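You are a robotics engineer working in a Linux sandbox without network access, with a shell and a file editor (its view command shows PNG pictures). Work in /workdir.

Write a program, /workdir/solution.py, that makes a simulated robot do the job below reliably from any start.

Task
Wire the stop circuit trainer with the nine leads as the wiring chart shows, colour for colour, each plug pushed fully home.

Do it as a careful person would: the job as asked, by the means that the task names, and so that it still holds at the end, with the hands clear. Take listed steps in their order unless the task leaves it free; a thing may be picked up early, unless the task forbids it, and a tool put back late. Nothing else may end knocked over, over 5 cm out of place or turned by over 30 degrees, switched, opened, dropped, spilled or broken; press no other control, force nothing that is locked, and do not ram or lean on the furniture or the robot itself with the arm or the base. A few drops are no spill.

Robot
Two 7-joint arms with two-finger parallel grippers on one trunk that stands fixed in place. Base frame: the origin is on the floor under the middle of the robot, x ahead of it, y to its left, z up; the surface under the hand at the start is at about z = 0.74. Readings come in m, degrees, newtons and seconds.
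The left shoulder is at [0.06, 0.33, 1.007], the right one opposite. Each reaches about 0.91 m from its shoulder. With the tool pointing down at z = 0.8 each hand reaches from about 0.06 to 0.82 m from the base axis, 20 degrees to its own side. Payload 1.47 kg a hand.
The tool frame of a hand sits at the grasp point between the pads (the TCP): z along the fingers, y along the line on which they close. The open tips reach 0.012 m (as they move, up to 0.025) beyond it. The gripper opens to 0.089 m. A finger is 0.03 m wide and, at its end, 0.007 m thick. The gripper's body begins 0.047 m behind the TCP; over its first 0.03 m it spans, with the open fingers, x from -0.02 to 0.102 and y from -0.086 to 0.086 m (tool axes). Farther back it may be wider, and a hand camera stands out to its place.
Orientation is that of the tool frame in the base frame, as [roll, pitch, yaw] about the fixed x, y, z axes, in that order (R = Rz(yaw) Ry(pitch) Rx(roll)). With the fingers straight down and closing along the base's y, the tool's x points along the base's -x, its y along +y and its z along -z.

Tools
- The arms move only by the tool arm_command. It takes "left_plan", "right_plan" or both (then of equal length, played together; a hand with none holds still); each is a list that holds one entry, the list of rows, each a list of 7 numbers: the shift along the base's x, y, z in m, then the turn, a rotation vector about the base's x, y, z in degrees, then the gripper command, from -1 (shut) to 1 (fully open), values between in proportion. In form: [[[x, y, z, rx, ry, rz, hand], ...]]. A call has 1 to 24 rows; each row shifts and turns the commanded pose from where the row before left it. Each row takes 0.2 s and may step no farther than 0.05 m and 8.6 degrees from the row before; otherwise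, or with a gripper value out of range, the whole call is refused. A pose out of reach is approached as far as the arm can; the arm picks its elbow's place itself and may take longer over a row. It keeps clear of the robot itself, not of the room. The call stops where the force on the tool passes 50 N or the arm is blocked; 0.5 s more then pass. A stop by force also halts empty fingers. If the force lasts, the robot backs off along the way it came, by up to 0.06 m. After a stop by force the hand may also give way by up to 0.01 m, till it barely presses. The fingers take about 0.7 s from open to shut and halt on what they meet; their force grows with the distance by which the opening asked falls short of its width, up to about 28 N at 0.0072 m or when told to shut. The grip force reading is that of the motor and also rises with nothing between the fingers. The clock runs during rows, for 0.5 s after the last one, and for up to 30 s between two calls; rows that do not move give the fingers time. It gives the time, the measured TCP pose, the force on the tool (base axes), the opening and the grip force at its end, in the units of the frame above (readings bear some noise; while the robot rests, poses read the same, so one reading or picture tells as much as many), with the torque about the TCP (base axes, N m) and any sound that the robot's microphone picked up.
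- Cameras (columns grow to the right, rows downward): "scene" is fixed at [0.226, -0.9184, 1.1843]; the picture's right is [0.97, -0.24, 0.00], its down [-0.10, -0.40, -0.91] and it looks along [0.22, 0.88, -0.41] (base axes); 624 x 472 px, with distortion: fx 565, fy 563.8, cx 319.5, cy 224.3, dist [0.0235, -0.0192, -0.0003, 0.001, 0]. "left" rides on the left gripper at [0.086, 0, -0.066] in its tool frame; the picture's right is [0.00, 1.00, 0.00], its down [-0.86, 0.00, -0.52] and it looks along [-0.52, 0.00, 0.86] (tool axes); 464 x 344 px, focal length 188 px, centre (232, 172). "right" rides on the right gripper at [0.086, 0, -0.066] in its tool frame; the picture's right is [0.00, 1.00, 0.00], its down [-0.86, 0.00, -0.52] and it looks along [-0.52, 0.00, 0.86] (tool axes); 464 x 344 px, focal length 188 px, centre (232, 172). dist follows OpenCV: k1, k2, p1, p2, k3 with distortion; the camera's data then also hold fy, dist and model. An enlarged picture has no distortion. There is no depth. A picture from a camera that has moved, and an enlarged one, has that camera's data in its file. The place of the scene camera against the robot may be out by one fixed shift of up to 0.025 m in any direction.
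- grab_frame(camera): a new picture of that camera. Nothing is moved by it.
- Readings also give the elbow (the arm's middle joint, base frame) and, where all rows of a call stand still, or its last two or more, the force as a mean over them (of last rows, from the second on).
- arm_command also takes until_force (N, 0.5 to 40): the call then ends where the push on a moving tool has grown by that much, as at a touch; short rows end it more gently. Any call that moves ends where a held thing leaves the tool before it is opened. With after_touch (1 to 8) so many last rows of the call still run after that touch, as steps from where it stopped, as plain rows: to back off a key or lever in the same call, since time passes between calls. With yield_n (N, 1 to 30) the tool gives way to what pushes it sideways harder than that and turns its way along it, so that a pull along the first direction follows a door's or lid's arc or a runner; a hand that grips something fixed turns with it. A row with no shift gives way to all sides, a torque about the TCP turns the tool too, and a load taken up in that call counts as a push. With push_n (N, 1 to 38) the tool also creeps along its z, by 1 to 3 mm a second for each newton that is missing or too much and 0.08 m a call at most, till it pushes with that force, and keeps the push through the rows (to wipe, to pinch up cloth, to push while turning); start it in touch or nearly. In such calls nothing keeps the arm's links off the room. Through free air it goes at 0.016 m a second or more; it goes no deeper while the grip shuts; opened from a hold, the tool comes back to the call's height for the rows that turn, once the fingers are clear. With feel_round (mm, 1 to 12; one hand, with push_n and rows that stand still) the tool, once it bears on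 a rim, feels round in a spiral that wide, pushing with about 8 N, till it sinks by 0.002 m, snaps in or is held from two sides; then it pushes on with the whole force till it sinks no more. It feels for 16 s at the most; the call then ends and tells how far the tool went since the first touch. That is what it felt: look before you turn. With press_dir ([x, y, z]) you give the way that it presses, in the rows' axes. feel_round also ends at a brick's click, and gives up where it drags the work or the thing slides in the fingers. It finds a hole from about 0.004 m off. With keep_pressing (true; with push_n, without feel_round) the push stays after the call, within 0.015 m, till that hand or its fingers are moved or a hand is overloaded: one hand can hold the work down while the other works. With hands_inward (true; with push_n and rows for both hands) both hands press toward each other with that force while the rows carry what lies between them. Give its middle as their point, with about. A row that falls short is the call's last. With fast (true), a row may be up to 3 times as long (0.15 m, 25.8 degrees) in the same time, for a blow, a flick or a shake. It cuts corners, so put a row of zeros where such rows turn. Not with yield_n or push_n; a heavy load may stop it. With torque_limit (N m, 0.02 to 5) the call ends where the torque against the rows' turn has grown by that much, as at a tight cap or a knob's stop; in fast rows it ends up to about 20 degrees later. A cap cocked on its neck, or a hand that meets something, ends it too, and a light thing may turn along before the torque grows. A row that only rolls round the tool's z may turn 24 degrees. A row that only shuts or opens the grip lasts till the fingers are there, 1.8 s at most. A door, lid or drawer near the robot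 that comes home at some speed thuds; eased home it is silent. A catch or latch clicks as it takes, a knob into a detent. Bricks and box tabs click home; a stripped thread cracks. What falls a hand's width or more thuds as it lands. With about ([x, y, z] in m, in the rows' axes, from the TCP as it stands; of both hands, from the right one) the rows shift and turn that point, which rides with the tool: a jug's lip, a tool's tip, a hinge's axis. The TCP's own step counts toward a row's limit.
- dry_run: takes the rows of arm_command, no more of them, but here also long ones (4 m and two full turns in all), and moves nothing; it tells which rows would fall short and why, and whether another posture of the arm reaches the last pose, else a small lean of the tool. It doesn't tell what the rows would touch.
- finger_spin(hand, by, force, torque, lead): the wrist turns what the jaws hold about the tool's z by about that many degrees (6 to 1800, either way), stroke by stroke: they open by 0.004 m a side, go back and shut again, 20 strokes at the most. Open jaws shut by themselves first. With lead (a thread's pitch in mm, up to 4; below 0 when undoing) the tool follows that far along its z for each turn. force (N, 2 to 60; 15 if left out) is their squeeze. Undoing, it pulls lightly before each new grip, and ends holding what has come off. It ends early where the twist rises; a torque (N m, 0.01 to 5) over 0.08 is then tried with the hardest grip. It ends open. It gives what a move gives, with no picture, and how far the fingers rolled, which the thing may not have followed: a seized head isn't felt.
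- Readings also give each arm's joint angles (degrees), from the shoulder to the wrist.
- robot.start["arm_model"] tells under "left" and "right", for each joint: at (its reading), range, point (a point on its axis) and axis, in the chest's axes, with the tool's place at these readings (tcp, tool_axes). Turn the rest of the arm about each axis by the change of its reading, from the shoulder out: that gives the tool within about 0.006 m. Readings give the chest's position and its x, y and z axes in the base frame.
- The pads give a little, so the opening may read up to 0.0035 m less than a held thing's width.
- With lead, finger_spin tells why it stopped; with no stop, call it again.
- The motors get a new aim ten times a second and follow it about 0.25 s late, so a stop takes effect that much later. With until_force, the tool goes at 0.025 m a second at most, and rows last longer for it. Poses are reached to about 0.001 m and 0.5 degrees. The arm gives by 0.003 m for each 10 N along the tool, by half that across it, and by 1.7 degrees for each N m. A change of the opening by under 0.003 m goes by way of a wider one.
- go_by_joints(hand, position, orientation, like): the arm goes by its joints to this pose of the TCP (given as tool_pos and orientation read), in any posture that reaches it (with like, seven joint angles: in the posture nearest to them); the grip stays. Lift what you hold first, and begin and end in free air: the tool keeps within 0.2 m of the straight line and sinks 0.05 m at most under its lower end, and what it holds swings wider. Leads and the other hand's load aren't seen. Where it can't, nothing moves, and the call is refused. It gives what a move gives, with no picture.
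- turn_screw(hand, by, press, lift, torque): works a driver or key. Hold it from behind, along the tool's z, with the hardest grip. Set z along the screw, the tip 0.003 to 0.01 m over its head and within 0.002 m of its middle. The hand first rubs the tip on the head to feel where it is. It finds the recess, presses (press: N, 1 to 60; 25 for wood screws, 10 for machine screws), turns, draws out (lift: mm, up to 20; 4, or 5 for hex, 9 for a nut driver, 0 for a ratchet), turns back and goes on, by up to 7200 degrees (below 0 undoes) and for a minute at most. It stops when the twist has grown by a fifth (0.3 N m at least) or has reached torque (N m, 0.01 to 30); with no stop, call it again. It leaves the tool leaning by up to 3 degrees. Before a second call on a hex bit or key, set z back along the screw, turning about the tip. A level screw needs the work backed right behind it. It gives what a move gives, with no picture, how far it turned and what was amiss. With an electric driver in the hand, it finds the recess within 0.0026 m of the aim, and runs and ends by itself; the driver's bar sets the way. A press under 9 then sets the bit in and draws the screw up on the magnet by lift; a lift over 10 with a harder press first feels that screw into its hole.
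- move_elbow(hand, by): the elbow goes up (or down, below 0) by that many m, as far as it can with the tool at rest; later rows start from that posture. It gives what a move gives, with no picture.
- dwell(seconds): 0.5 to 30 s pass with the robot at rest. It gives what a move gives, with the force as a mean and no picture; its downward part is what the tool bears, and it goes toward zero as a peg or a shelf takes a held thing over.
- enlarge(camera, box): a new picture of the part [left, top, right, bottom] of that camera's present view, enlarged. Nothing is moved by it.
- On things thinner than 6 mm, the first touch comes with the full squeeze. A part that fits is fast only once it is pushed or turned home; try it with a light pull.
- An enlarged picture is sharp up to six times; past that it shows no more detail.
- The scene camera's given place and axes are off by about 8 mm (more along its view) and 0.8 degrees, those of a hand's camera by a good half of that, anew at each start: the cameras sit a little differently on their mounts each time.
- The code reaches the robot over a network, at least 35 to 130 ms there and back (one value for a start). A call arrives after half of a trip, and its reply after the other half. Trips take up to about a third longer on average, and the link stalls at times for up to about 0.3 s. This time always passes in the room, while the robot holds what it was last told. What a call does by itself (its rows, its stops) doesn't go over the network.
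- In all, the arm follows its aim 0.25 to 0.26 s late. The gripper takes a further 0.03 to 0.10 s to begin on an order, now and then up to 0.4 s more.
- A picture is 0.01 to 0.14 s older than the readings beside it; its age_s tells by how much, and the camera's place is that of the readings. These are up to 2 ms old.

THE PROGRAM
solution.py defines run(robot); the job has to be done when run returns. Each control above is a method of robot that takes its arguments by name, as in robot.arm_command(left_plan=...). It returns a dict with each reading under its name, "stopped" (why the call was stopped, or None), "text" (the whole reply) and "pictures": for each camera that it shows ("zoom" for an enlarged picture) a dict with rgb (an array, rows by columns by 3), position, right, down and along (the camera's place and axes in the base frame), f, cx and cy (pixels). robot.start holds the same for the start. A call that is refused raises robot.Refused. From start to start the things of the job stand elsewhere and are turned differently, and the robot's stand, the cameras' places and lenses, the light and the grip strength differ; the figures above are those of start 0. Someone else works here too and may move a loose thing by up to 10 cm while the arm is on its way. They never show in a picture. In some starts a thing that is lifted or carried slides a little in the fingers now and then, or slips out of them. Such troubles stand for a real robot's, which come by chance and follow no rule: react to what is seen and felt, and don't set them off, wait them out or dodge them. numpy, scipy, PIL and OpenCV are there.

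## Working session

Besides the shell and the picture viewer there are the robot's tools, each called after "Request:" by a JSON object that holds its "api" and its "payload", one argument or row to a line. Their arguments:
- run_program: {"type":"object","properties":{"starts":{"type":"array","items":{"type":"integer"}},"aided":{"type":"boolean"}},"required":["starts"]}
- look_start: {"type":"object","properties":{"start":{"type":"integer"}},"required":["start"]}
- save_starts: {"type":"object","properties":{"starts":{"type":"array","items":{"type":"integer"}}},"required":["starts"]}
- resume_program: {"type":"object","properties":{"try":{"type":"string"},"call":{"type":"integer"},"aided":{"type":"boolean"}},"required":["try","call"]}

Start 0 reads:
time_s: 0.0
left_tool_pos: [0.455, 0.0852, 0.9976]
left_orientation: [180.0, 0.0, 180.0]
left_wrist_force: [-0.2, -0.5, 0.0]
left_ft_torque: [0.0, 0.03, 0.01]
left_grip_width: 0.0886
left_finger_force: 0.0
left_joint angles: [27.4, -2.0, 4.4, 114.1, 0.2, 67.9, -148.3]
left_elbow: [0.0934, 0.3081, 1.3001]
right_tool_pos: [0.4144, -0.2836, 1.0673]
right_orientation: [-180.0, 0.0, -180.0]
right_wrist_force: [0.0, -0.4, -1.1]
right_ft_torque: [0.03, 0.01, 0.02]
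right_grip_width: 0.0886
right_finger_force: 0.2
right_joint angles: [83.9, -48.4, -50.3, 120.8, -35.2, 94.1, -137.5]
right_elbow: [0.0802, -0.5311, 1.2254]
chest position: [-0.0001, -0.0, 1.007]
chest axes: [[1.0, 0.0004, 0.0], [-0.0004, 1.0, 0.0], [0.0, 0.0, 1.0]]
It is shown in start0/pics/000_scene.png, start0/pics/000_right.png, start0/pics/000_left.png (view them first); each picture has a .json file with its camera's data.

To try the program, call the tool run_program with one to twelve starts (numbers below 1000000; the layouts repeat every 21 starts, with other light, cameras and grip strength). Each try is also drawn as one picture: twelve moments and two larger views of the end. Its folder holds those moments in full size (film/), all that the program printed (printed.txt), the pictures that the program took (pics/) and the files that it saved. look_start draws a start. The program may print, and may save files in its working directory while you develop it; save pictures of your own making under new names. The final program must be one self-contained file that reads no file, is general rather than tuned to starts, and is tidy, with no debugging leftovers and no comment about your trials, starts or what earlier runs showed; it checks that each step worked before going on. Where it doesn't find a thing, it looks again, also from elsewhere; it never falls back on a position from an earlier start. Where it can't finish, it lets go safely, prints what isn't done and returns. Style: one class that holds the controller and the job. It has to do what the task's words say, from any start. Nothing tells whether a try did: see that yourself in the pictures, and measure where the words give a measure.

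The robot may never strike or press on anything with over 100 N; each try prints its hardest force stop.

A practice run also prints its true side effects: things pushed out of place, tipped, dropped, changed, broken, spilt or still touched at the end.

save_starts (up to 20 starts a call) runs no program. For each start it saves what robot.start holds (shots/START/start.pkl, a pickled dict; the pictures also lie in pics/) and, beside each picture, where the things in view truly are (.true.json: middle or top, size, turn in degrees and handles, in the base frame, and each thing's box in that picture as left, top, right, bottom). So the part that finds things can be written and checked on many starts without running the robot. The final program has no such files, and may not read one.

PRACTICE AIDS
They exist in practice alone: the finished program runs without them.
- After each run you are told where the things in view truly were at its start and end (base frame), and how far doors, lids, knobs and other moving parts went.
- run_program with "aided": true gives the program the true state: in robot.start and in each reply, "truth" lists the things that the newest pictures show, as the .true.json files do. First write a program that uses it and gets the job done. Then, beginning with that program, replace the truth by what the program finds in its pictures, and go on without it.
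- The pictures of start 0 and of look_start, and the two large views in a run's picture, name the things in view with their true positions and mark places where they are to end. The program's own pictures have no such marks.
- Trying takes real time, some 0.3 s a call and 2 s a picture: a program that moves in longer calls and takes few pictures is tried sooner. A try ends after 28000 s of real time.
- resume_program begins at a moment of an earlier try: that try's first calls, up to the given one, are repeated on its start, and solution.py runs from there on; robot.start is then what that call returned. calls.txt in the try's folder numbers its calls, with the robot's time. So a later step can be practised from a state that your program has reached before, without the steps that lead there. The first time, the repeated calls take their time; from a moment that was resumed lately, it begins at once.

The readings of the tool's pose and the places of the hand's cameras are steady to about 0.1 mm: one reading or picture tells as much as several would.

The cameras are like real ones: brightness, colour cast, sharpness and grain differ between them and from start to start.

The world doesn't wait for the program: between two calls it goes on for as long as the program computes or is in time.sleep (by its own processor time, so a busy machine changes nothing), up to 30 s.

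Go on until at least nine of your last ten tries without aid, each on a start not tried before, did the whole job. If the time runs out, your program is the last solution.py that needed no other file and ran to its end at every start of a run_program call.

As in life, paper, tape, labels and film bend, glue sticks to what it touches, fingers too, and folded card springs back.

```bash
cd /workdir; ls -laR . | head -50; cat start0/pics/*.json; nproc; free -g; python3 -V
```

```text
.:
total 16
drwxr-xr-x  4 agent agent 4096 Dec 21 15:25 .
drwxr-xr-x 22 root  root  4096 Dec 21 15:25 ..
drwxr-xr-x  2 agent agent 4096 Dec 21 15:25 pics
drwxr-xr-x  3 agent agent 4096 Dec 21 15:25 start0

./pics:
total 8
drwxr-xr-x 2 agent agent 4096 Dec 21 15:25 .
drwxr-xr-x 4 agent agent 4096 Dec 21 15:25 ..

./start0:
total 12
drwxr-xr-x 3 agent agent 4096 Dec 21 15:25 .
drwxr-xr-x 4 agent agent 4096 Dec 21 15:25 ..
drwxr-xr-x 2 agent agent 4096 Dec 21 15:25 pics

./start0/pics:
total 864
drwxr-xr-x 2 agent agent   4096 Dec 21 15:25 .
drwxr-xr-x 3 agent agent   4096 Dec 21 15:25 ..
-rw-r--r-- 1 agent agent    195 Jan  1  1970 000_left.json
-rw-r--r-- 1 agent agent 227424 Jan  1  1970 000_left.png
-rw-r--r-- 1 agent agent    193 Jan  1  1970 000_right.json
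-rw-r--r-- 1 agent agent 245275 Jan  1  1970 000_right.png
-rw-r--r-- 1 agent agent    274 Jan  1  1970 000_scene.json
-rw-r--r-- 1 agent agent 388152 Jan  1  1970 000_scene.png
{"position": [0.3678, 0.0848, 1.0638], "right": [-0.0019, 1.0, -0.0007], "down": [0.8557, 0.002, 0.5176], "along": [0.5176, 0.0004, -0.8557], "f": 188.1, "cx": 232.0, "cy": 172.0, "age_s": 0.084}{"position": [0.3285, -0.2831, 1.133], "right": [-0.0014, 1.0, -0.0008], "down": [0.8558, 0.0015, 0.5173], "along": [0.5173, 0.0, -0.8558], "f": 188.1, "cx": 232.0, "cy": 172.0, "age_s": 0.099}{"position": [0.226, -0.9184, 1.1843], "right": [0.971, -0.2391, 0.0], "down": [-0.0987, -0.4005, -0.911], "along": [0.2179, 0.8845, -0.4125], "f": 565.0, "cx": 319.5, "cy": 224.3, "fy": 563.8, "dist": [0.0235, -0.0192, -0.0003, 0.001, 0], "model": "radial", "age_s": 0.094}2
               total        used        free      shared  buff/cache   available
Mem:               3           0           3           0           0           3
Swap:              0           0           0
Python 3.13.15
```

View /workdir/start0/pics/000_scene.png

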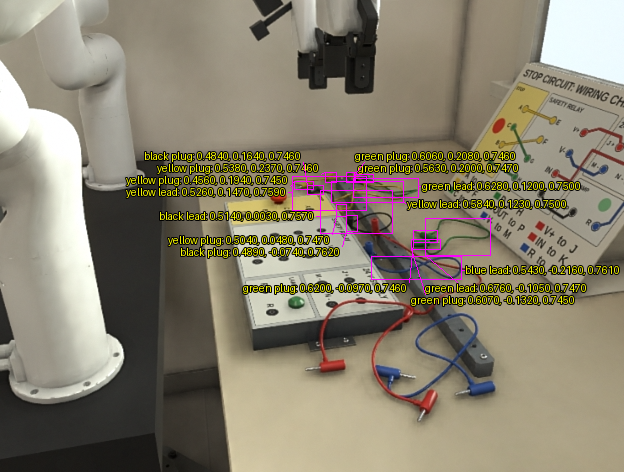

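View /workdir/start0/pics/000_right.png

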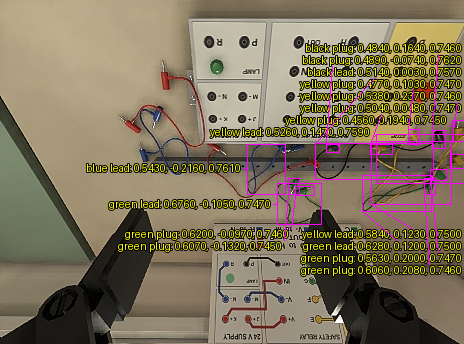

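View /workdir/start0/pics/000_left.png

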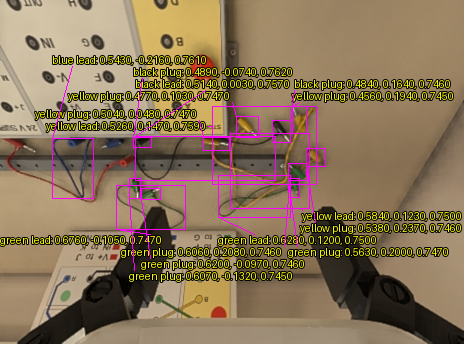

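Request:
{"api": "save_starts", "payload": {
  "starts": [0,1,2,3,4,5,6,7,8,9]
}}

```text
shots/0: start.pkl, pics/000_scene.true.json, pics/000_right.true.json, pics/000_left.true.json
shots/1: start.pkl, pics/000_scene.true.json, pics/000_right.true.json, pics/000_left.true.json
shots/2: start.pkl, pics/000_scene.true.json, pics/000_right.true.json, pics/000_left.true.json
shots/3: start.pkl, pics/000_scene.true.json, pics/000_right.true.json, pics/000_left.true.json
shots/4: start.pkl, pics/000_scene.true.json, pics/000_right.true.json, pics/000_left.true.json
shots/5: start.pkl, pics/000_scene.true.json, pics/000_right.true.json, pics/000_left.true.json
shots/6: start.pkl, pics/000_scene.true.json, pics/000_right.true.json, pics/000_left.true.json
shots/7: start.pkl, pics/000_scene.true.json, pics/000_right.true.json, pics/000_left.true.json
shots/8: start.pkl, pics/000_scene.true.json, pics/000_right.true.json, pics/000_left.true.json
shots/9: start.pkl, pics/000_scene.true.json, pics/000_right.true.json, pics/000_left.true.json
```

Request:
{"api": "look_start", "payload": {
  "start": 1
}}

```text
time_s: 0.0
left_tool_pos: [0.4359, 0.2688, 1.0382]
left_orientation: [180.0, 0.0, 180.0]
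left_wrist_force: [0.0, 0.8, -0.6]
left_ft_torque: [-0.02, 0.02, 0.01]
left_grip_width: 0.0886
left_finger_force: 0.1
left_joint angles: [56.0, -25.5, -38.5, 123.9, -16.0, 77.1, -156.1]
left_elbow: [0.037, 0.4215, 1.2887]
right_tool_pos: [0.4462, -0.123, 1.0307]
right_orientation: [-180.0, 0.0, -180.0]
right_wrist_force: [0.1, 0.4, 0.7]
right_ft_torque: [0.02, 0.01, -0.01]
right_grip_width: 0.0891
right_finger_force: 0.0
right_joint angles: [45.9, -8.2, -16.5, 115.0, -2.4, 72.9, -149.8]
right_elbow: [0.0727, -0.3367, 1.3011]
chest position: [0.0001, 0.0002, 1.0069]
chest axes: [[1.0, 0.0, 0.0], [0.0, 1.0, 0.0], [0.0, 0.0, 1.0]]
pictures: runs/002_start1/pics/000_scene.png, runs/002_start1/pics/000_right.png, runs/002_start1/pics/000_left.png
```

```bash
cd /workdir; ls -R shots/0 runs; python3 -c "
import json,pickle
for c in ['scene','left','right']:
    d=json.load(open(f'shots/0/pics/000_{c}.true.json'))
    print(c, type(d))
    for x in (d if isinstance(d,list) else d.items()): print('  ',x)
s=pickle.load(open('shots/0/start.pkl','rb'))
for k,v in s.items():
    if k!='pictures': print(k,v)
"; pip list 2>/dev/null
```

```text
runs:
002_start1

runs/002_start1:
pics

runs/002_start1/pics:
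000_left.json
000_left.png
000_right.json
000_right.png
000_scene.json
000_scene.png

shots/0:
pics
start.pkl

shots/0/pics:
000_left.json
000_left.png
000_left.true.json
000_right.json
000_right.png
000_right.true.json
000_scene.json
000_scene.png
000_scene.true.json
scene <class 'dict'>
   ('time_s', 0.0)
   ('things', [{'name': 'yellow lead', 'centre': [0.526, 0.147, 0.759], 'corners': [[0.439, 0.212, 0.75], [0.514, 0.043, 0.748], [0.587, 0.156, 0.749], [0.578, 0.182, 0.758]], 'top_z': 0.774, 'box': [292, 176, 366, 210]}, {'name': 'yellow plug', 'centre': [0.456, 0.194, 0.745], 'size': [0.012, 0.021, 0.048], 'yaw': -60.0, 'tilt': 90, 'foot_top_z': [0.738, 0.753], 'box': [294, 181, 313, 189]}, {'name': 'yellow plug', 'centre': [0.504, 0.048, 0.747], 'size': [0.012, 0.021, 0.048], 'yaw': -9.0, 'tilt': 90, 'foot_top_z': [0.739, 0.754], 'box': [336, 204, 346, 216]}, {'name': 'yellow lead', 'centre': [0.584, 0.123, 0.75], 'corners': [[0.483, 0.094, 0.748], [0.641, 0.084, 0.743], [0.65, 0.104, 0.757], [0.544, 0.228, 0.744]], 'top_z': 0.765, 'box': [331, 181, 403, 202]}, {'name': 'yellow plug', 'centre': [0.538, 0.237, 0.746], 'size': [0.012, 0.021, 0.048], 'yaw': 138.0, 'tilt': 90, 'foot_top_z': [0.738, 0.753], 'box': [325, 172, 336, 182]}, {'name': 'yellow plug', 'centre': [0.477, 0.103, 0.747], 'size': [0.012, 0.021, 0.048], 'yaw': -43.0, 'tilt': 90, 'foot_top_z': [0.739, 0.754]}, {'name': 'green lead', 'centre': [0.628, 0.12, 0.75], 'corners': [[0.573, 0.196, 0.745], [0.646, 0.048, 0.768], [0.665, 0.058, 0.768], [0.607, 0.197, 0.747]], 'top_z': 0.77, 'box': [353, 178, 418, 197]}, {'name': 'green plug', 'centre': [0.563, 0.2, 0.747], 'size': [0.012, 0.021, 0.048], 'yaw': -86.0, 'tilt': 75, 'foot_top_z': [0.732, 0.761], 'box': [346, 172, 354, 182]}, {'name': 'green plug',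 'centre': [0.606, 0.208, 0.746], 'size': [0.012, 0.021, 0.048], 'yaw': -68.0, 'tilt': 90, 'foot_top_z': [0.74, 0.753], 'box': [355, 174, 373, 182]}, {'name': 'green lead', 'centre': [0.676, -0.105, 0.747], 'corners': [[0.602, -0.142, 0.743], [0.61, -0.169, 0.749], [0.738, -0.11, 0.743], [0.699, -0.04, 0.742]], 'top_z': 0.761, 'box': [425, 218, 490, 255]}, {'name': 'green plug', 'centre': [0.62, -0.097, 0.746], 'size': [0.012, 0.021, 0.048], 'yaw': -155.0, 'tilt': 90, 'foot_top_z': [0.74, 0.753], 'box': [413, 230, 437, 242]}, {'name': 'green plug', 'centre': [0.607, -0.132, 0.745], 'size': [0.012, 0.021, 0.048], 'yaw': 82.0, 'tilt': 90, 'foot_top_z': [0.737, 0.753], 'box': [411, 239, 440, 249]}, {'name': 'black lead', 'centre': [0.514, 0.003, 0.757], 'corners': [[0.489, 0.154, 0.747], [0.506, -0.09, 0.762], [0.559, -0.082, 0.77], [0.489, 0.154, 0.747]], 'top_z': 0.774, 'box': [320, 190, 392, 233]}, {'name': 'black plug', 'centre': [0.489, -0.074, 0.762], 'size': [0.012, 0.021, 0.048], 'yaw': -136.0, 'tilt': 16, 'foot_top_z': [0.736, 0.789], 'box': [346, 215, 357, 231]}, {'name': 'black plug', 'centre': [0.484, 0.164, 0.746], 'size': [0.012, 0.021, 0.048], 'yaw': -47.0, 'tilt': 90, 'foot_top_z': [0.74, 0.753], 'box': [307, 185, 323, 194]}, {'name': 'blue lead', 'centre': [0.543, -0.216, 0.761], 'corners': [[0.485, -0.218, 0.768], [0.611, -0.243, 0.748], [0.616, -0.236, 0.761], [0.489, -0.15, 0.747]], 'top_z': 0.773, 'box': [371, 256, 461, 279]}])
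left <class 'dict'>
   ('time_s', 0.0)
   ('things', [{'name': 'yellow lead', 'centre': [0.526, 0.147, 0.759], 'corners': [[0.439, 0.212, 0.75], [0.514, 0.043, 0.748], [0.587, 0.156, 0.749], [0.578, 0.182, 0.758]], 'top_z': 0.774, 'box': [212, 106, 316, 184]}, {'name': 'yellow plug', 'centre': [0.456, 0.194, 0.745], 'size': [0.012, 0.021, 0.048], 'yaw': -60.0, 'tilt': 90, 'foot_top_z': [0.738, 0.753], 'box': [292, 106, 306, 133]}, {'name': 'yellow plug', 'centre': [0.504, 0.048, 0.747], 'size': [0.012, 0.021, 0.048], 'yaw': -9.0, 'tilt': 90, 'foot_top_z': [0.739, 0.754], 'box': [203, 137, 229, 150]}, {'name': 'yellow lead', 'centre': [0.584, 0.123, 0.75], 'corners': [[0.483, 0.094, 0.748], [0.641, 0.084, 0.743], [0.65, 0.104, 0.757], [0.544, 0.228, 0.744]], 'top_z': 0.765, 'box': [230, 133, 309, 208]}, {'name': 'yellow plug', 'centre': [0.538, 0.237, 0.746], 'size': [0.012, 0.021, 0.048], 'yaw': 138.0, 'tilt': 90, 'foot_top_z': [0.738, 0.753], 'box': [306, 148, 325, 166]}, {'name': 'yellow plug', 'centre': [0.477, 0.103, 0.747], 'size': [0.012, 0.021, 0.048], 'yaw': -43.0, 'tilt': 90, 'foot_top_z': [0.739, 0.754], 'box': [236, 116, 258, 137]}, {'name': 'green lead', 'centre': [0.628, 0.12, 0.75], 'corners': [[0.573, 0.196, 0.745], [0.646, 0.048, 0.768], [0.665, 0.058, 0.768], [0.607, 0.197, 0.747]], 'top_z': 0.77, 'box': [218, 175, 290, 217]}, {'name': 'green plug', 'centre': [0.563, 0.2, 0.747], 'size': [0.012, 0.021, 0.048], 'yaw': -86.0, 'tilt': 75, 'foot_top_z': [0.732, 0.761], 'box': [288, 163, 306, 180]}, {'name': 'green plug', 'centre': [0.606, 0.208, 0.746], 'size': [0.012, 0.021, 0.048], 'yaw': -68.0, 'tilt': 90, 'foot_top_z': [0.74, 0.753], 'box': [288, 178, 299, 197]}, {'name': 'green lead', 'centre': [0.676, -0.105, 0.747], 'corners': [[0.602, -0.142, 0.743],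 [0.61, -0.169, 0.749], [0.738, -0.11, 0.743], [0.699, -0.04, 0.742]], 'top_z': 0.761, 'box': [116, 185, 185, 229]}, {'name': 'green plug', 'centre': [0.62, -0.097, 0.746], 'size': [0.012, 0.021, 0.048], 'yaw': -155.0, 'tilt': 90, 'foot_top_z': [0.74, 0.753], 'box': [141, 188, 160, 199]}, {'name': 'green plug', 'centre': [0.607, -0.132, 0.745], 'size': [0.012, 0.021, 0.048], 'yaw': 82.0, 'tilt': 90, 'foot_top_z': [0.737, 0.753], 'box': [129, 178, 140, 198]}, {'name': 'black lead', 'centre': [0.514, 0.003, 0.757], 'corners': [[0.489, 0.154, 0.747], [0.506, -0.09, 0.762], [0.559, -0.082, 0.77], [0.489, 0.154, 0.747]], 'top_z': 0.774, 'box': [135, 136, 275, 180]}, {'name': 'black plug', 'centre': [0.489, -0.074, 0.762], 'size': [0.012, 0.021, 0.048], 'yaw': -136.0, 'tilt': 16, 'foot_top_z': [0.736, 0.789], 'box': [133, 137, 151, 147]}, {'name': 'black plug', 'centre': [0.484, 0.164, 0.746], 'size': [0.012, 0.021, 0.048], 'yaw': -47.0, 'tilt': 90, 'foot_top_z': [0.74, 0.753], 'box': [272, 120, 290, 142]}, {'name': 'blue lead', 'centre': [0.543, -0.216, 0.761], 'corners': [[0.485, -0.218, 0.768], [0.611, -0.243, 0.748], [0.616, -0.236, 0.761], [0.489, -0.15, 0.747]], 'top_z': 0.773, 'box': [52, 138, 93, 198]}])
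right <class 'dict'>
   ('time_s', 0.0)
   ('things', [{'name': 'yellow lead', 'centre': [0.526, 0.147, 0.759], 'corners': [[0.439, 0.212, 0.75], [0.514, 0.043, 0.748], [0.587, 0.156, 0.749], [0.578, 0.182, 0.758]], 'top_z': 0.774, 'box': [376, 134, 464, 183]}, {'name': 'yellow plug', 'centre': [0.456, 0.194, 0.745], 'size': [0.012, 0.021, 0.048], 'yaw': -60.0, 'tilt': 90, 'foot_top_z': [0.738, 0.753], 'box': [453, 120, 464, 141]}, {'name': 'yellow plug', 'centre': [0.504, 0.048, 0.747], 'size': [0.012, 0.021, 0.048], 'yaw': -9.0, 'tilt': 90, 'foot_top_z': [0.739, 0.754], 'box': [370, 144, 392, 154]}, {'name': 'yellow lead', 'centre': [0.584, 0.123, 0.75], 'corners': [[0.483, 0.094, 0.748], [0.641, 0.084, 0.743], [0.65, 0.104, 0.757], [0.544, 0.228, 0.744]], 'top_z': 0.765, 'box': [371, 141, 451, 204]}, {'name': 'yellow plug', 'centre': [0.538, 0.237, 0.746], 'size': [0.012, 0.021, 0.048], 'yaw': 138.0, 'tilt': 90, 'foot_top_z': [0.738, 0.753], 'box': [450, 154, 464, 168]}, {'name': 'yellow plug', 'centre': [0.477, 0.103, 0.747], 'size': [0.012, 0.021, 0.048], 'yaw': -43.0, 'tilt': 90, 'foot_top_z': [0.739, 0.754], 'box': [408, 129, 419, 144]}, {'name': 'green lead', 'centre': [0.628, 0.12, 0.75], 'corners': [[0.573, 0.196, 0.745], [0.646, 0.048, 0.768], [0.665, 0.058, 0.768], [0.607, 0.197, 0.747]], 'top_z': 0.77, 'box': [362, 175, 431, 211]}, {'name': 'green plug', 'centre': [0.563, 0.2, 0.747], 'size': [0.012, 0.021, 0.048], 'yaw': -86.0, 'tilt': 75, 'foot_top_z': [0.732, 0.761], 'box': [430, 169, 447, 180]}, {'name': 'green plug', 'centre': [0.606, 0.208, 0.746], 'size': [0.012, 0.021, 0.048], 'yaw': -68.0, 'tilt': 90, 'foot_top_z': [0.74, 0.753], 'box': [424, 178, 435, 194]}, {'name': 'green lead', 'centre': [0.676, -0.105, 0.747], 'corners': [[0.602, -0.142, 0.743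], [0.61, -0.169, 0.749], [0.738, -0.11, 0.743], [0.699, -0.04, 0.742]], 'top_z': 0.761, 'box': [277, 183, 321, 224]}, {'name': 'green plug', 'centre': [0.62, -0.097, 0.746], 'size': [0.012, 0.021, 0.048], 'yaw': -155.0, 'tilt': 90, 'foot_top_z': [0.74, 0.753], 'box': [295, 186, 314, 195]}, {'name': 'green plug', 'centre': [0.607, -0.132, 0.745], 'size': [0.012, 0.021, 0.048], 'yaw': 82.0, 'tilt': 90, 'foot_top_z': [0.737, 0.753], 'box': [288, 178, 299, 194]}, {'name': 'black lead', 'centre': [0.514, 0.003, 0.757], 'corners': [[0.489, 0.154, 0.747], [0.506, -0.09, 0.762], [0.559, -0.082, 0.77], [0.489, 0.154, 0.747]], 'top_z': 0.774, 'box': [315, 143, 433, 179]}, {'name': 'black plug', 'centre': [0.489, -0.074, 0.762], 'size': [0.012, 0.021, 0.048], 'yaw': -136.0, 'tilt': 16, 'foot_top_z': [0.736, 0.789], 'box': [326, 144, 339, 152]}, {'name': 'black plug', 'centre': [0.484, 0.164, 0.746], 'size': [0.012, 0.021, 0.048], 'yaw': -47.0, 'tilt': 90, 'foot_top_z': [0.74, 0.753], 'box': [432, 130, 445, 148]}, {'name': 'blue lead', 'centre': [0.543, -0.216, 0.761], 'corners': [[0.485, -0.218, 0.768], [0.611, -0.243, 0.748], [0.616, -0.236, 0.761], [0.489, -0.15, 0.747]], 'top_z': 0.773, 'box': [247, 144, 285, 194]}])
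stopped None
text time_s: 0.0
left_tool_pos: [0.455, 0.0852, 0.9976]
left_orientation: [180.0, 0.0, 180.0]
left_wrist_force: [-0.2, -0.5, 0.0]
left_ft_torque: [0.0, 0.03, 0.01]
left_grip_width: 0.0886
left_finger_force: 0.0
left_joint angles: [27.4, -2.0, 4.4, 114.1, 0.2, 67.9, -148.3]
left_elbow: [0.0934, 0.3081, 1.3001]
right_tool_pos: [0.4144, -0.2836, 1.0673]
right_orientation: [-180.0, 0.0, -180.0]
right_wrist_force: [0.0, -0.4, -1.1]
right_ft_torque: [0.03, 0.01, 0.02]
right_grip_width: 0.0886
right_finger_force: 0.2
right_joint angles: [83.9, -48.4, -50.3, 120.8, -35.2, 94.1, -137.5]
right_elbow: [0.0802, -0.5311, 1.2254]
chest position: [-0.0001, -0.0, 1.007]
chest axes: [[1.0, 0.0004, 0.0], [-0.0004, 1.0, 0.0], [0.0, 0.0, 1.0]]
time_s 0.0
left_tool_pos [0.455, 0.0852, 0.9976]
left_orientation [180.0, 0.0, 180.0]
left_wrist_force [-0.2, -0.5, 0.0]
left_ft_torque [0.0, 0.03, 0.01]
left_grip_width 0.0886
left_finger_force 0.0
left_joint angles [27.4, -2.0, 4.4, 114.1, 0.2, 67.9, -148.3]
left_elbow [0.0934, 0.3081, 1.3001]
right_tool_pos [0.4144, -0.2836, 1.0673]
right_orientation [-180.0, 0.0, -180.0]
right_wrist_force [0.0, -0.4, -1.1]
right_ft_torque [0.03, 0.01, 0.02]
right_grip_width 0.0886
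right_finger_force 0.2
right_joint angles [83.9, -48.4, -50.3, 120.8, -35.2, 94.1, -137.5]
right_elbow [0.0802, -0.5311, 1.2254]
chest position [-0.0001, -0.0, 1.007]
chest axes [[1.0, 0.0004, 0.0], [-0.0004, 1.0, 0.0], [0.0, 0.0, 1.0]]
arm_model {'left': {'at': [27.39, -1.98, 4.37, 114.1, 0.16, 67.87, -148.28], 'range': [[-175.0, 175.0], [-116.0, 118.0], [-175.0, 175.0], [-3.0, 181.0], [-175.0, 175.0], [-95.0, 178.0], [-175.0, 175.0]], 'point': [[0.06, 0.33, 0.0], [0.06, 0.33, 0.0], [0.051, 0.3347, 0.2928], [0.0956, 0.307, 0.2946], [0.3903, 0.1248, 0.2374], [0.3903, 0.1248, 0.2374], [0.455, 0.0849, 0.1404]], 'axis': [[0.0, 0.0, -1.0], [0.46, 0.8879, 0.0], [0.0307, -0.0159, -0.9994], [0.5263, 0.8503, 0.0026], [-0.7882, 0.4867, 0.3767], [0.5255, 0.8508, 0.0001], [0.0, 0.0, 1.0]], 'slides': [False, False, False, False, False, False, False], 'tcp': [0.455, 0.0849, -0.0094], 'tool_axes': [[-1.0, -0.0004, 0.0], [-0.0004, 1.0, 0.0], [0.0, 0.0, -1.0]]}, 'right': {'at': [83.94, -48.38, -50.27, 120.79, -35.18, 94.06, -137.54], 'range': [[-175.0, 175.0], [-116.0, 118.0], [-175.0, 175.0], [-3.0, 181.0], [-175.0, 175.0], [-95.0, 178.0], [-175.0, 175.0]], 'point': [[0.06, -0.33, 0.0], [0.06, -0.33, 0.0], [0.0369, -0.5478, 0.1946], [0.0794, -0.5299, 0.2197], [0.3583, -0.3353, 0.307], [0.3583, -0.3353, 0.307], [0.4143, -0.2839, 0.21]], 'axis': [[0.0, 0.0, 1.0], [-0.9944, 0.1056, 0.0], [-0.079, -0.7434, 0.6642], [-0.5816, 0.5755, 0.5749], [0.7359, 0.6734, 0.0705], [-0.6751, 0.7378, 0.0003], [-0.0004, 0.0, -1.0]], 'slides': [False, False, False, False, False, False, False], 'tcp': [0.4143, -0.2839, 0.0602], 'tool_axes': [[-1.0, 0.0, 0.0004], [0.0, 1.0, 0.0], [-0.0004, 0.0, -1.0]]}}
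```

View /tmp/m0.png

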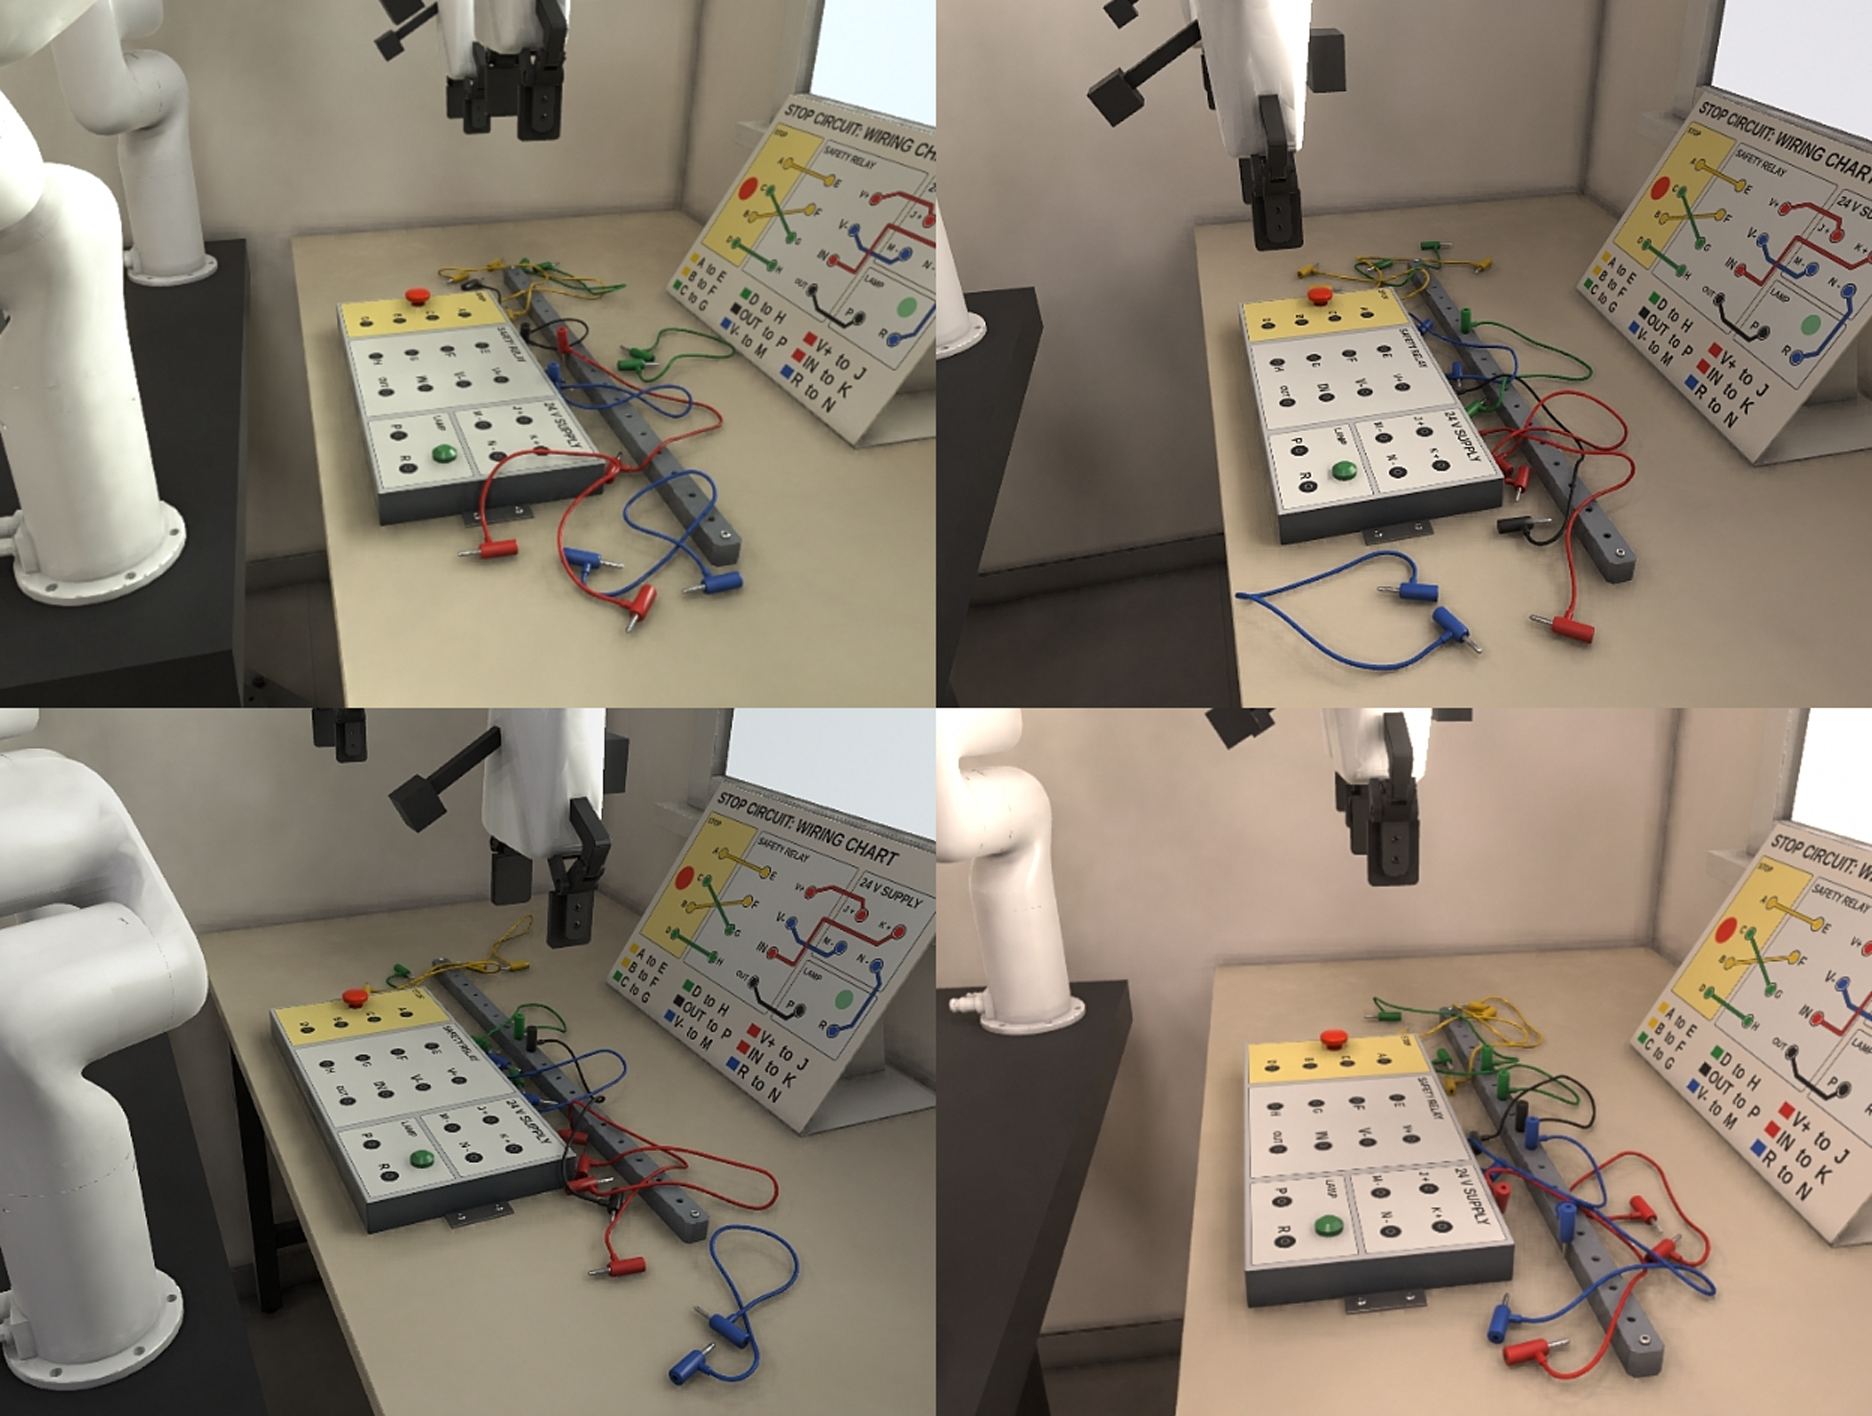

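View /tmp/m1.png

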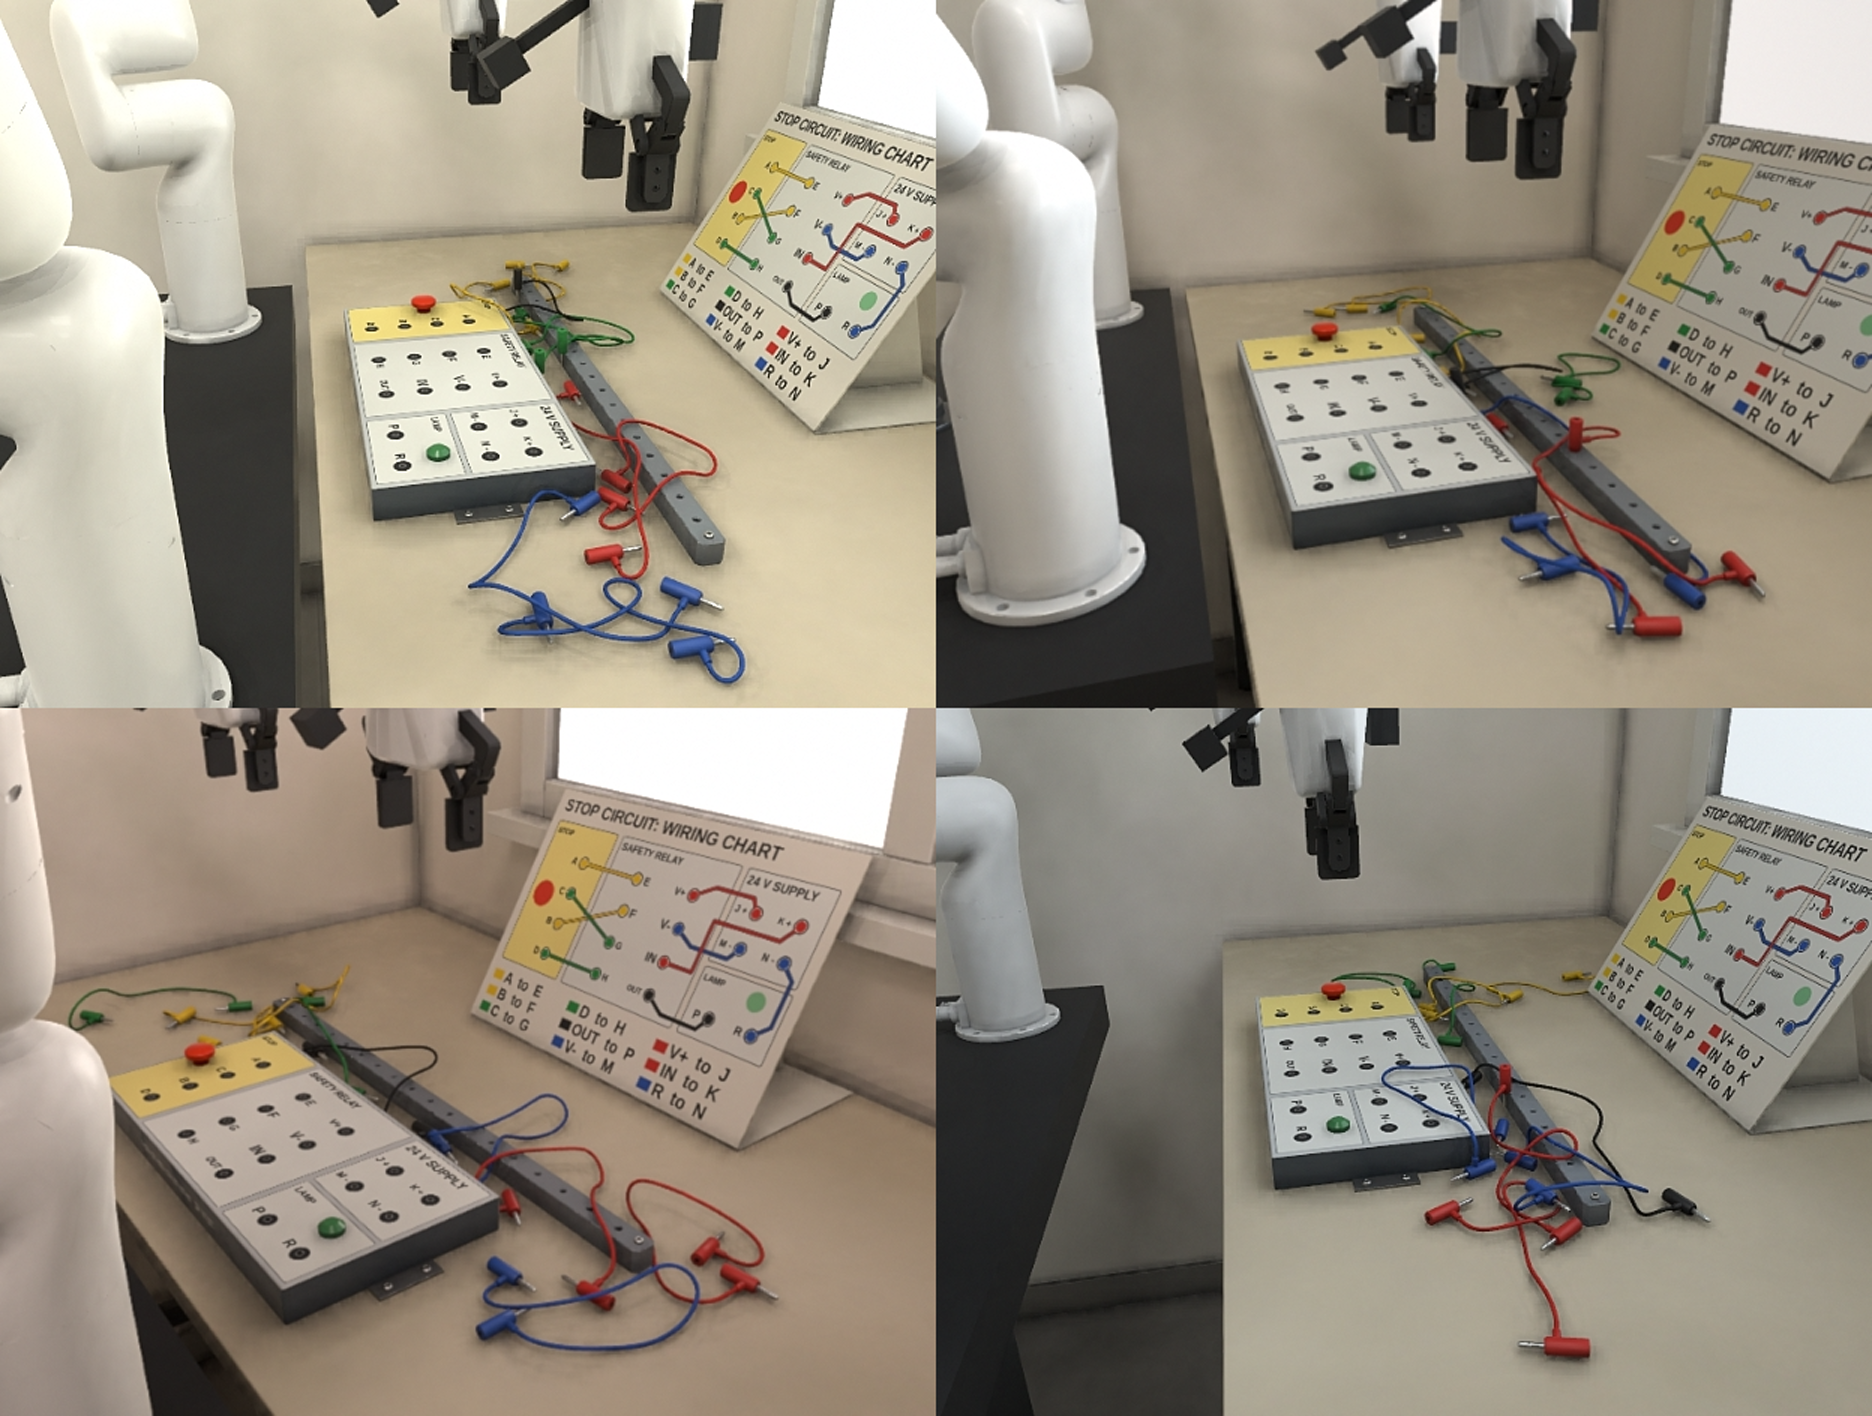

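Request:
{"api": "save_starts", "payload": {
  "starts": [10,11,12,13,14,15,16,17,18,19,20]
}}

```text
shots/10: start.pkl, pics/000_scene.true.json, pics/000_right.true.json, pics/000_left.true.json
shots/11: start.pkl, pics/000_scene.true.json, pics/000_right.true.json, pics/000_left.true.json
shots/12: start.pkl, pics/000_scene.true.json, pics/000_right.true.json, pics/000_left.true.json
shots/13: start.pkl, pics/000_scene.true.json, pics/000_right.true.json, pics/000_left.true.json
shots/14: start.pkl, pics/000_scene.true.json, pics/000_right.true.json, pics/000_left.true.json
shots/15: start.pkl, pics/000_scene.true.json, pics/000_right.true.json, pics/000_left.true.json
shots/16: start.pkl, pics/000_scene.true.json, pics/000_right.true.json, pics/000_left.true.json
shots/17: start.pkl, pics/000_scene.true.json, pics/000_right.true.json, pics/000_left.true.json
shots/18: start.pkl, pics/000_scene.true.json, pics/000_right.true.json, pics/000_left.true.json
shots/19: start.pkl, pics/000_scene.true.json, pics/000_right.true.json, pics/000_left.true.json
shots/20: start.pkl, pics/000_scene.true.json, pics/000_right.true.json, pics/000_left.true.json
```

```bash
cd /workdir; cat > solution.py <<'EOF'
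import numpy as np, pickle, time
from scipy.spatial.transform import Rotation as Rot
def run(robot):
    print([m for m in dir(robot) if not m.startswith('_')])
    print(robot.start.keys())
    print(robot.start.get('truth'))
    r=robot.start
    def pose(r,h): return np.array(r[h+'_tool_pos']), Rot.from_euler('xyz',r[h+'_orientation'],degrees=True)
    def go(h,p,R,g=1):
        nonlocal r
        p0,R0=pose(r,h)
        d=np.array(p)-p0; rv=(R*R0.inv()).as_rotvec(degrees=True)
        n=int(max(1,np.ceil(np.linalg.norm(d)/0.045),np.ceil(np.linalg.norm(rv)/8)))
        t=time.time()
        r=robot.arm_command(**{h+'_plan':[[list(d/n)+list(rv/n)+[g]]*n]})
        print('t',time.time()-t, list(r.keys()), list(r['pictures'].keys()))
        print(r['text'])
    D=Rot.from_euler('xyz',[180,0,180],degrees=True)
    Rt=Rot.from_euler('y',31,degrees=True)*D
    go('left',[0.4,0.4,1.05],D)
    out=[]
    for p in ([0.38,-0.03,1.0],[0.5,-0.25,0.92],[0.5,-0.05,0.92]):
        go('right',p,Rt)
        t=time.time()
        a=robot.grab_frame(camera='right'); print('grab',time.time()-t, a['text'], a.keys())
        out.append(a)
        t=time.time()
        a=robot.enlarge(camera='right',box=[116,86,348,258]); print('enl',time.time()-t, a['text'], a['pictures']['zoom']['rgb'].shape, {k:v for k,v in a['pictures']['zoom'].items() if k!='rgb'})
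        out.append(a)
        t=time.time()
        a=robot.enlarge(camera='right',box=[0,0,464,344]); print('enl',time.time()-t, a['text'], a['pictures']['zoom']['rgb'].shape)
        out.append(a)
        t=time.time()
        a=robot.enlarge(camera='right',box=[192,132,272,212]); print('enl',time.time()-t, a['text'], a['pictures']['zoom']['rgb'].shape)
        out.append(a)
    a=robot.enlarge(camera='scene',box=[440,50,624,300]); print('enl',time.time()-t, a['text'], a['pictures']['zoom']['rgb'].shape)
    pickle.dump(out,open('out.pkl','wb'))
EOF
```

```text
(no output)
```

Request:
{"api": "run_program", "payload": {
  "starts": [0],
  "aided": true
}}

```text
start 0: the program ran to its end; ended at 9 s after 17 calls; force stops 0; side effects: none; picture: runs/004_start0/film.png
truly, at the start (base frame, m): yellow lead middle [0.526, 0.147, 0.759]; yellow plug middle [0.456, 0.194, 0.745], turned -60.0 degrees; yellow plug middle [0.504, 0.048, 0.747], turned -9.0 degrees; yellow lead middle [0.584, 0.123, 0.75]; yellow plug middle [0.538, 0.237, 0.746], turned 138.0 degrees; yellow plug middle [0.477, 0.103, 0.747], turned -43.0 degrees; green lead middle [0.628, 0.12, 0.75]; green plug middle [0.563, 0.2, 0.747], turned -86.0 degrees; green plug middle [0.606, 0.208, 0.746], turned -68.0 degrees; green lead middle [0.676, -0.105, 0.747]; green plug middle [0.62, -0.097, 0.746], turned -155.0 degrees; green plug middle [0.607, -0.132, 0.745], turned 82.0 degrees; black lead middle [0.514, 0.003, 0.757]; black plug middle [0.489, -0.074, 0.762], turned -136.0 degrees; black plug middle [0.484, 0.164, 0.746], turned -47.0 degrees; blue lead middle [0.543, -0.216, 0.761]
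truly, at the end (base frame, m): yellow lead middle [0.526, 0.147, 0.759]; yellow plug middle [0.456, 0.194, 0.745], turned -60.0 degrees; yellow plug middle [0.504, 0.048, 0.747], turned -9.0 degrees; yellow lead middle [0.584, 0.123, 0.75]; yellow plug middle [0.538, 0.237, 0.746], turned 138.0 degrees; yellow plug middle [0.477, 0.103, 0.747], turned -43.0 degrees; green lead middle [0.628, 0.12, 0.75]; green plug middle [0.563, 0.2, 0.747], turned -86.0 degrees; green plug middle [0.606, 0.208, 0.746], turned -68.0 degrees; green lead middle [0.676, -0.105, 0.747]; green plug middle [0.62, -0.097, 0.746], turned -155.0 degrees; green plug middle [0.607, -0.132, 0.745], turned 82.0 degrees; black lead middle [0.514, 0.003, 0.757]; black plug middle [0.489, -0.074, 0.762], turned -136.0 degrees; black plug middle [0.484, 0.164, 0.746], turned -47.0 degrees; blue lead middle [0.543, -0.216, 0.761]
as an f, cx and cy of its own (344, 464, 3) {'position': array([ 0.4613, -0.25  ,  1.0212]), 'right': array([-0.0018,  1.    ,  0.0044]), 'down': array([1.    , 0.0018, 0.0032]), 'along': array([ 0.0032,  0.0044, -1.    ]), 'f': 376.2, 'cx': 232.0, 'cy': 172.0, 'age_s': 0.077}
enl 0.6233792304992676 1.00 times; it has an f, cx and cy of its own (344, 464, 3)
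enl 0.4822812080383301 4.30 times; it has an f, cx and cy of its own (344, 464, 3)
t 1.7689006328582764 ['stopped', 'text', 'time_s', 'left_tool_pos', 'left_orientation', 'left_wrist_force', 'left_ft_torque', 'left_grip_width', 'left_finger_force', 'left_joint angles', 'left_elbow', 'right_tool_pos', 'right_orientation', 'right_wrist_force', 'right_ft_torque', 'right_grip_width', 'right_finger_force', 'right_joint angles', 'right_elbow', "right joints allow a turn about the tool's z of", 'the left forearm leant on something, up to 9 N', 'chest position', 'chest axes', 'stops so far', 'truth', 'pictures'] []
time_s: 8.8
left_tool_pos: [0.4244, 0.2509, 1.0253]
left_orientation: [180.0, 0.0, 180.0]
left_wrist_force: [-0.2, -0.8, -0.4]
left_ft_torque: [0.01, 0.0, 0.01]
left_grip_width: 0.0886
left_finger_force: 0.1
left_joint angles: [19.6, -20.6, -6.3, 127.7, -2.3, 72.8, -165.6]
left_elbow: [0.0115, 0.3533, 1.3008]
right_tool_pos: [0.501, -0.0503, 0.9187]
right_orientation: [179.6, -31.0, -179.8]
right_wrist_force: [-0.5, -0.2, -0.8]
right_ft_torque: [0.0, 0.03, -0.01]
right_grip_width: 0.0886
right_finger_force: 0.1
right_joint angles: [169.5, -52.7, -118.3, 72.8, -22.3, 100.3, -131.9]
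right_elbow: [0.3093, -0.3313, 1.1658]
right joints allow a turn about the tool's z of: [310.0, -60.0]
the left forearm leant on something, up to 9 N
chest position: [-0.0001, -0.0002, 1.007]
chest axes: [[1.0, 0.0, 0.0], [0.0, 1.0, 0.0002], [0.0, -0.0002, 1.0]]
stops so far: 1
grab 1.1427521705627441 taken dict_keys(['stopped', 'text', 'taken', 'truth', 'pictures'])
enl 0.8371052742004395 2.00 times; it has an f, cx and cy of its own (344, 464, 3) {'position': array([ 0.4612, -0.0501,  1.0194]), 'right': array([-0.0016,  1.    ,  0.0047]), 'down': array([1.    , 0.0016, 0.0033]), 'along': array([ 0.0033,  0.0048, -1.    ]), 'f': 376.2, 'cx': 232.0, 'cy': 172.0, 'age_s': 0.077}
enl 0.7252895832061768 1.00 times; it has an f, cx and cy of its own (344, 464, 3)
enl 0.7355499267578125 4.30 times; it has an f, cx and cy of its own (344, 464, 3)
enl 1.9903137683868408 1.89 times; it has an f, cx and cy of its own (471, 624, 3)
```

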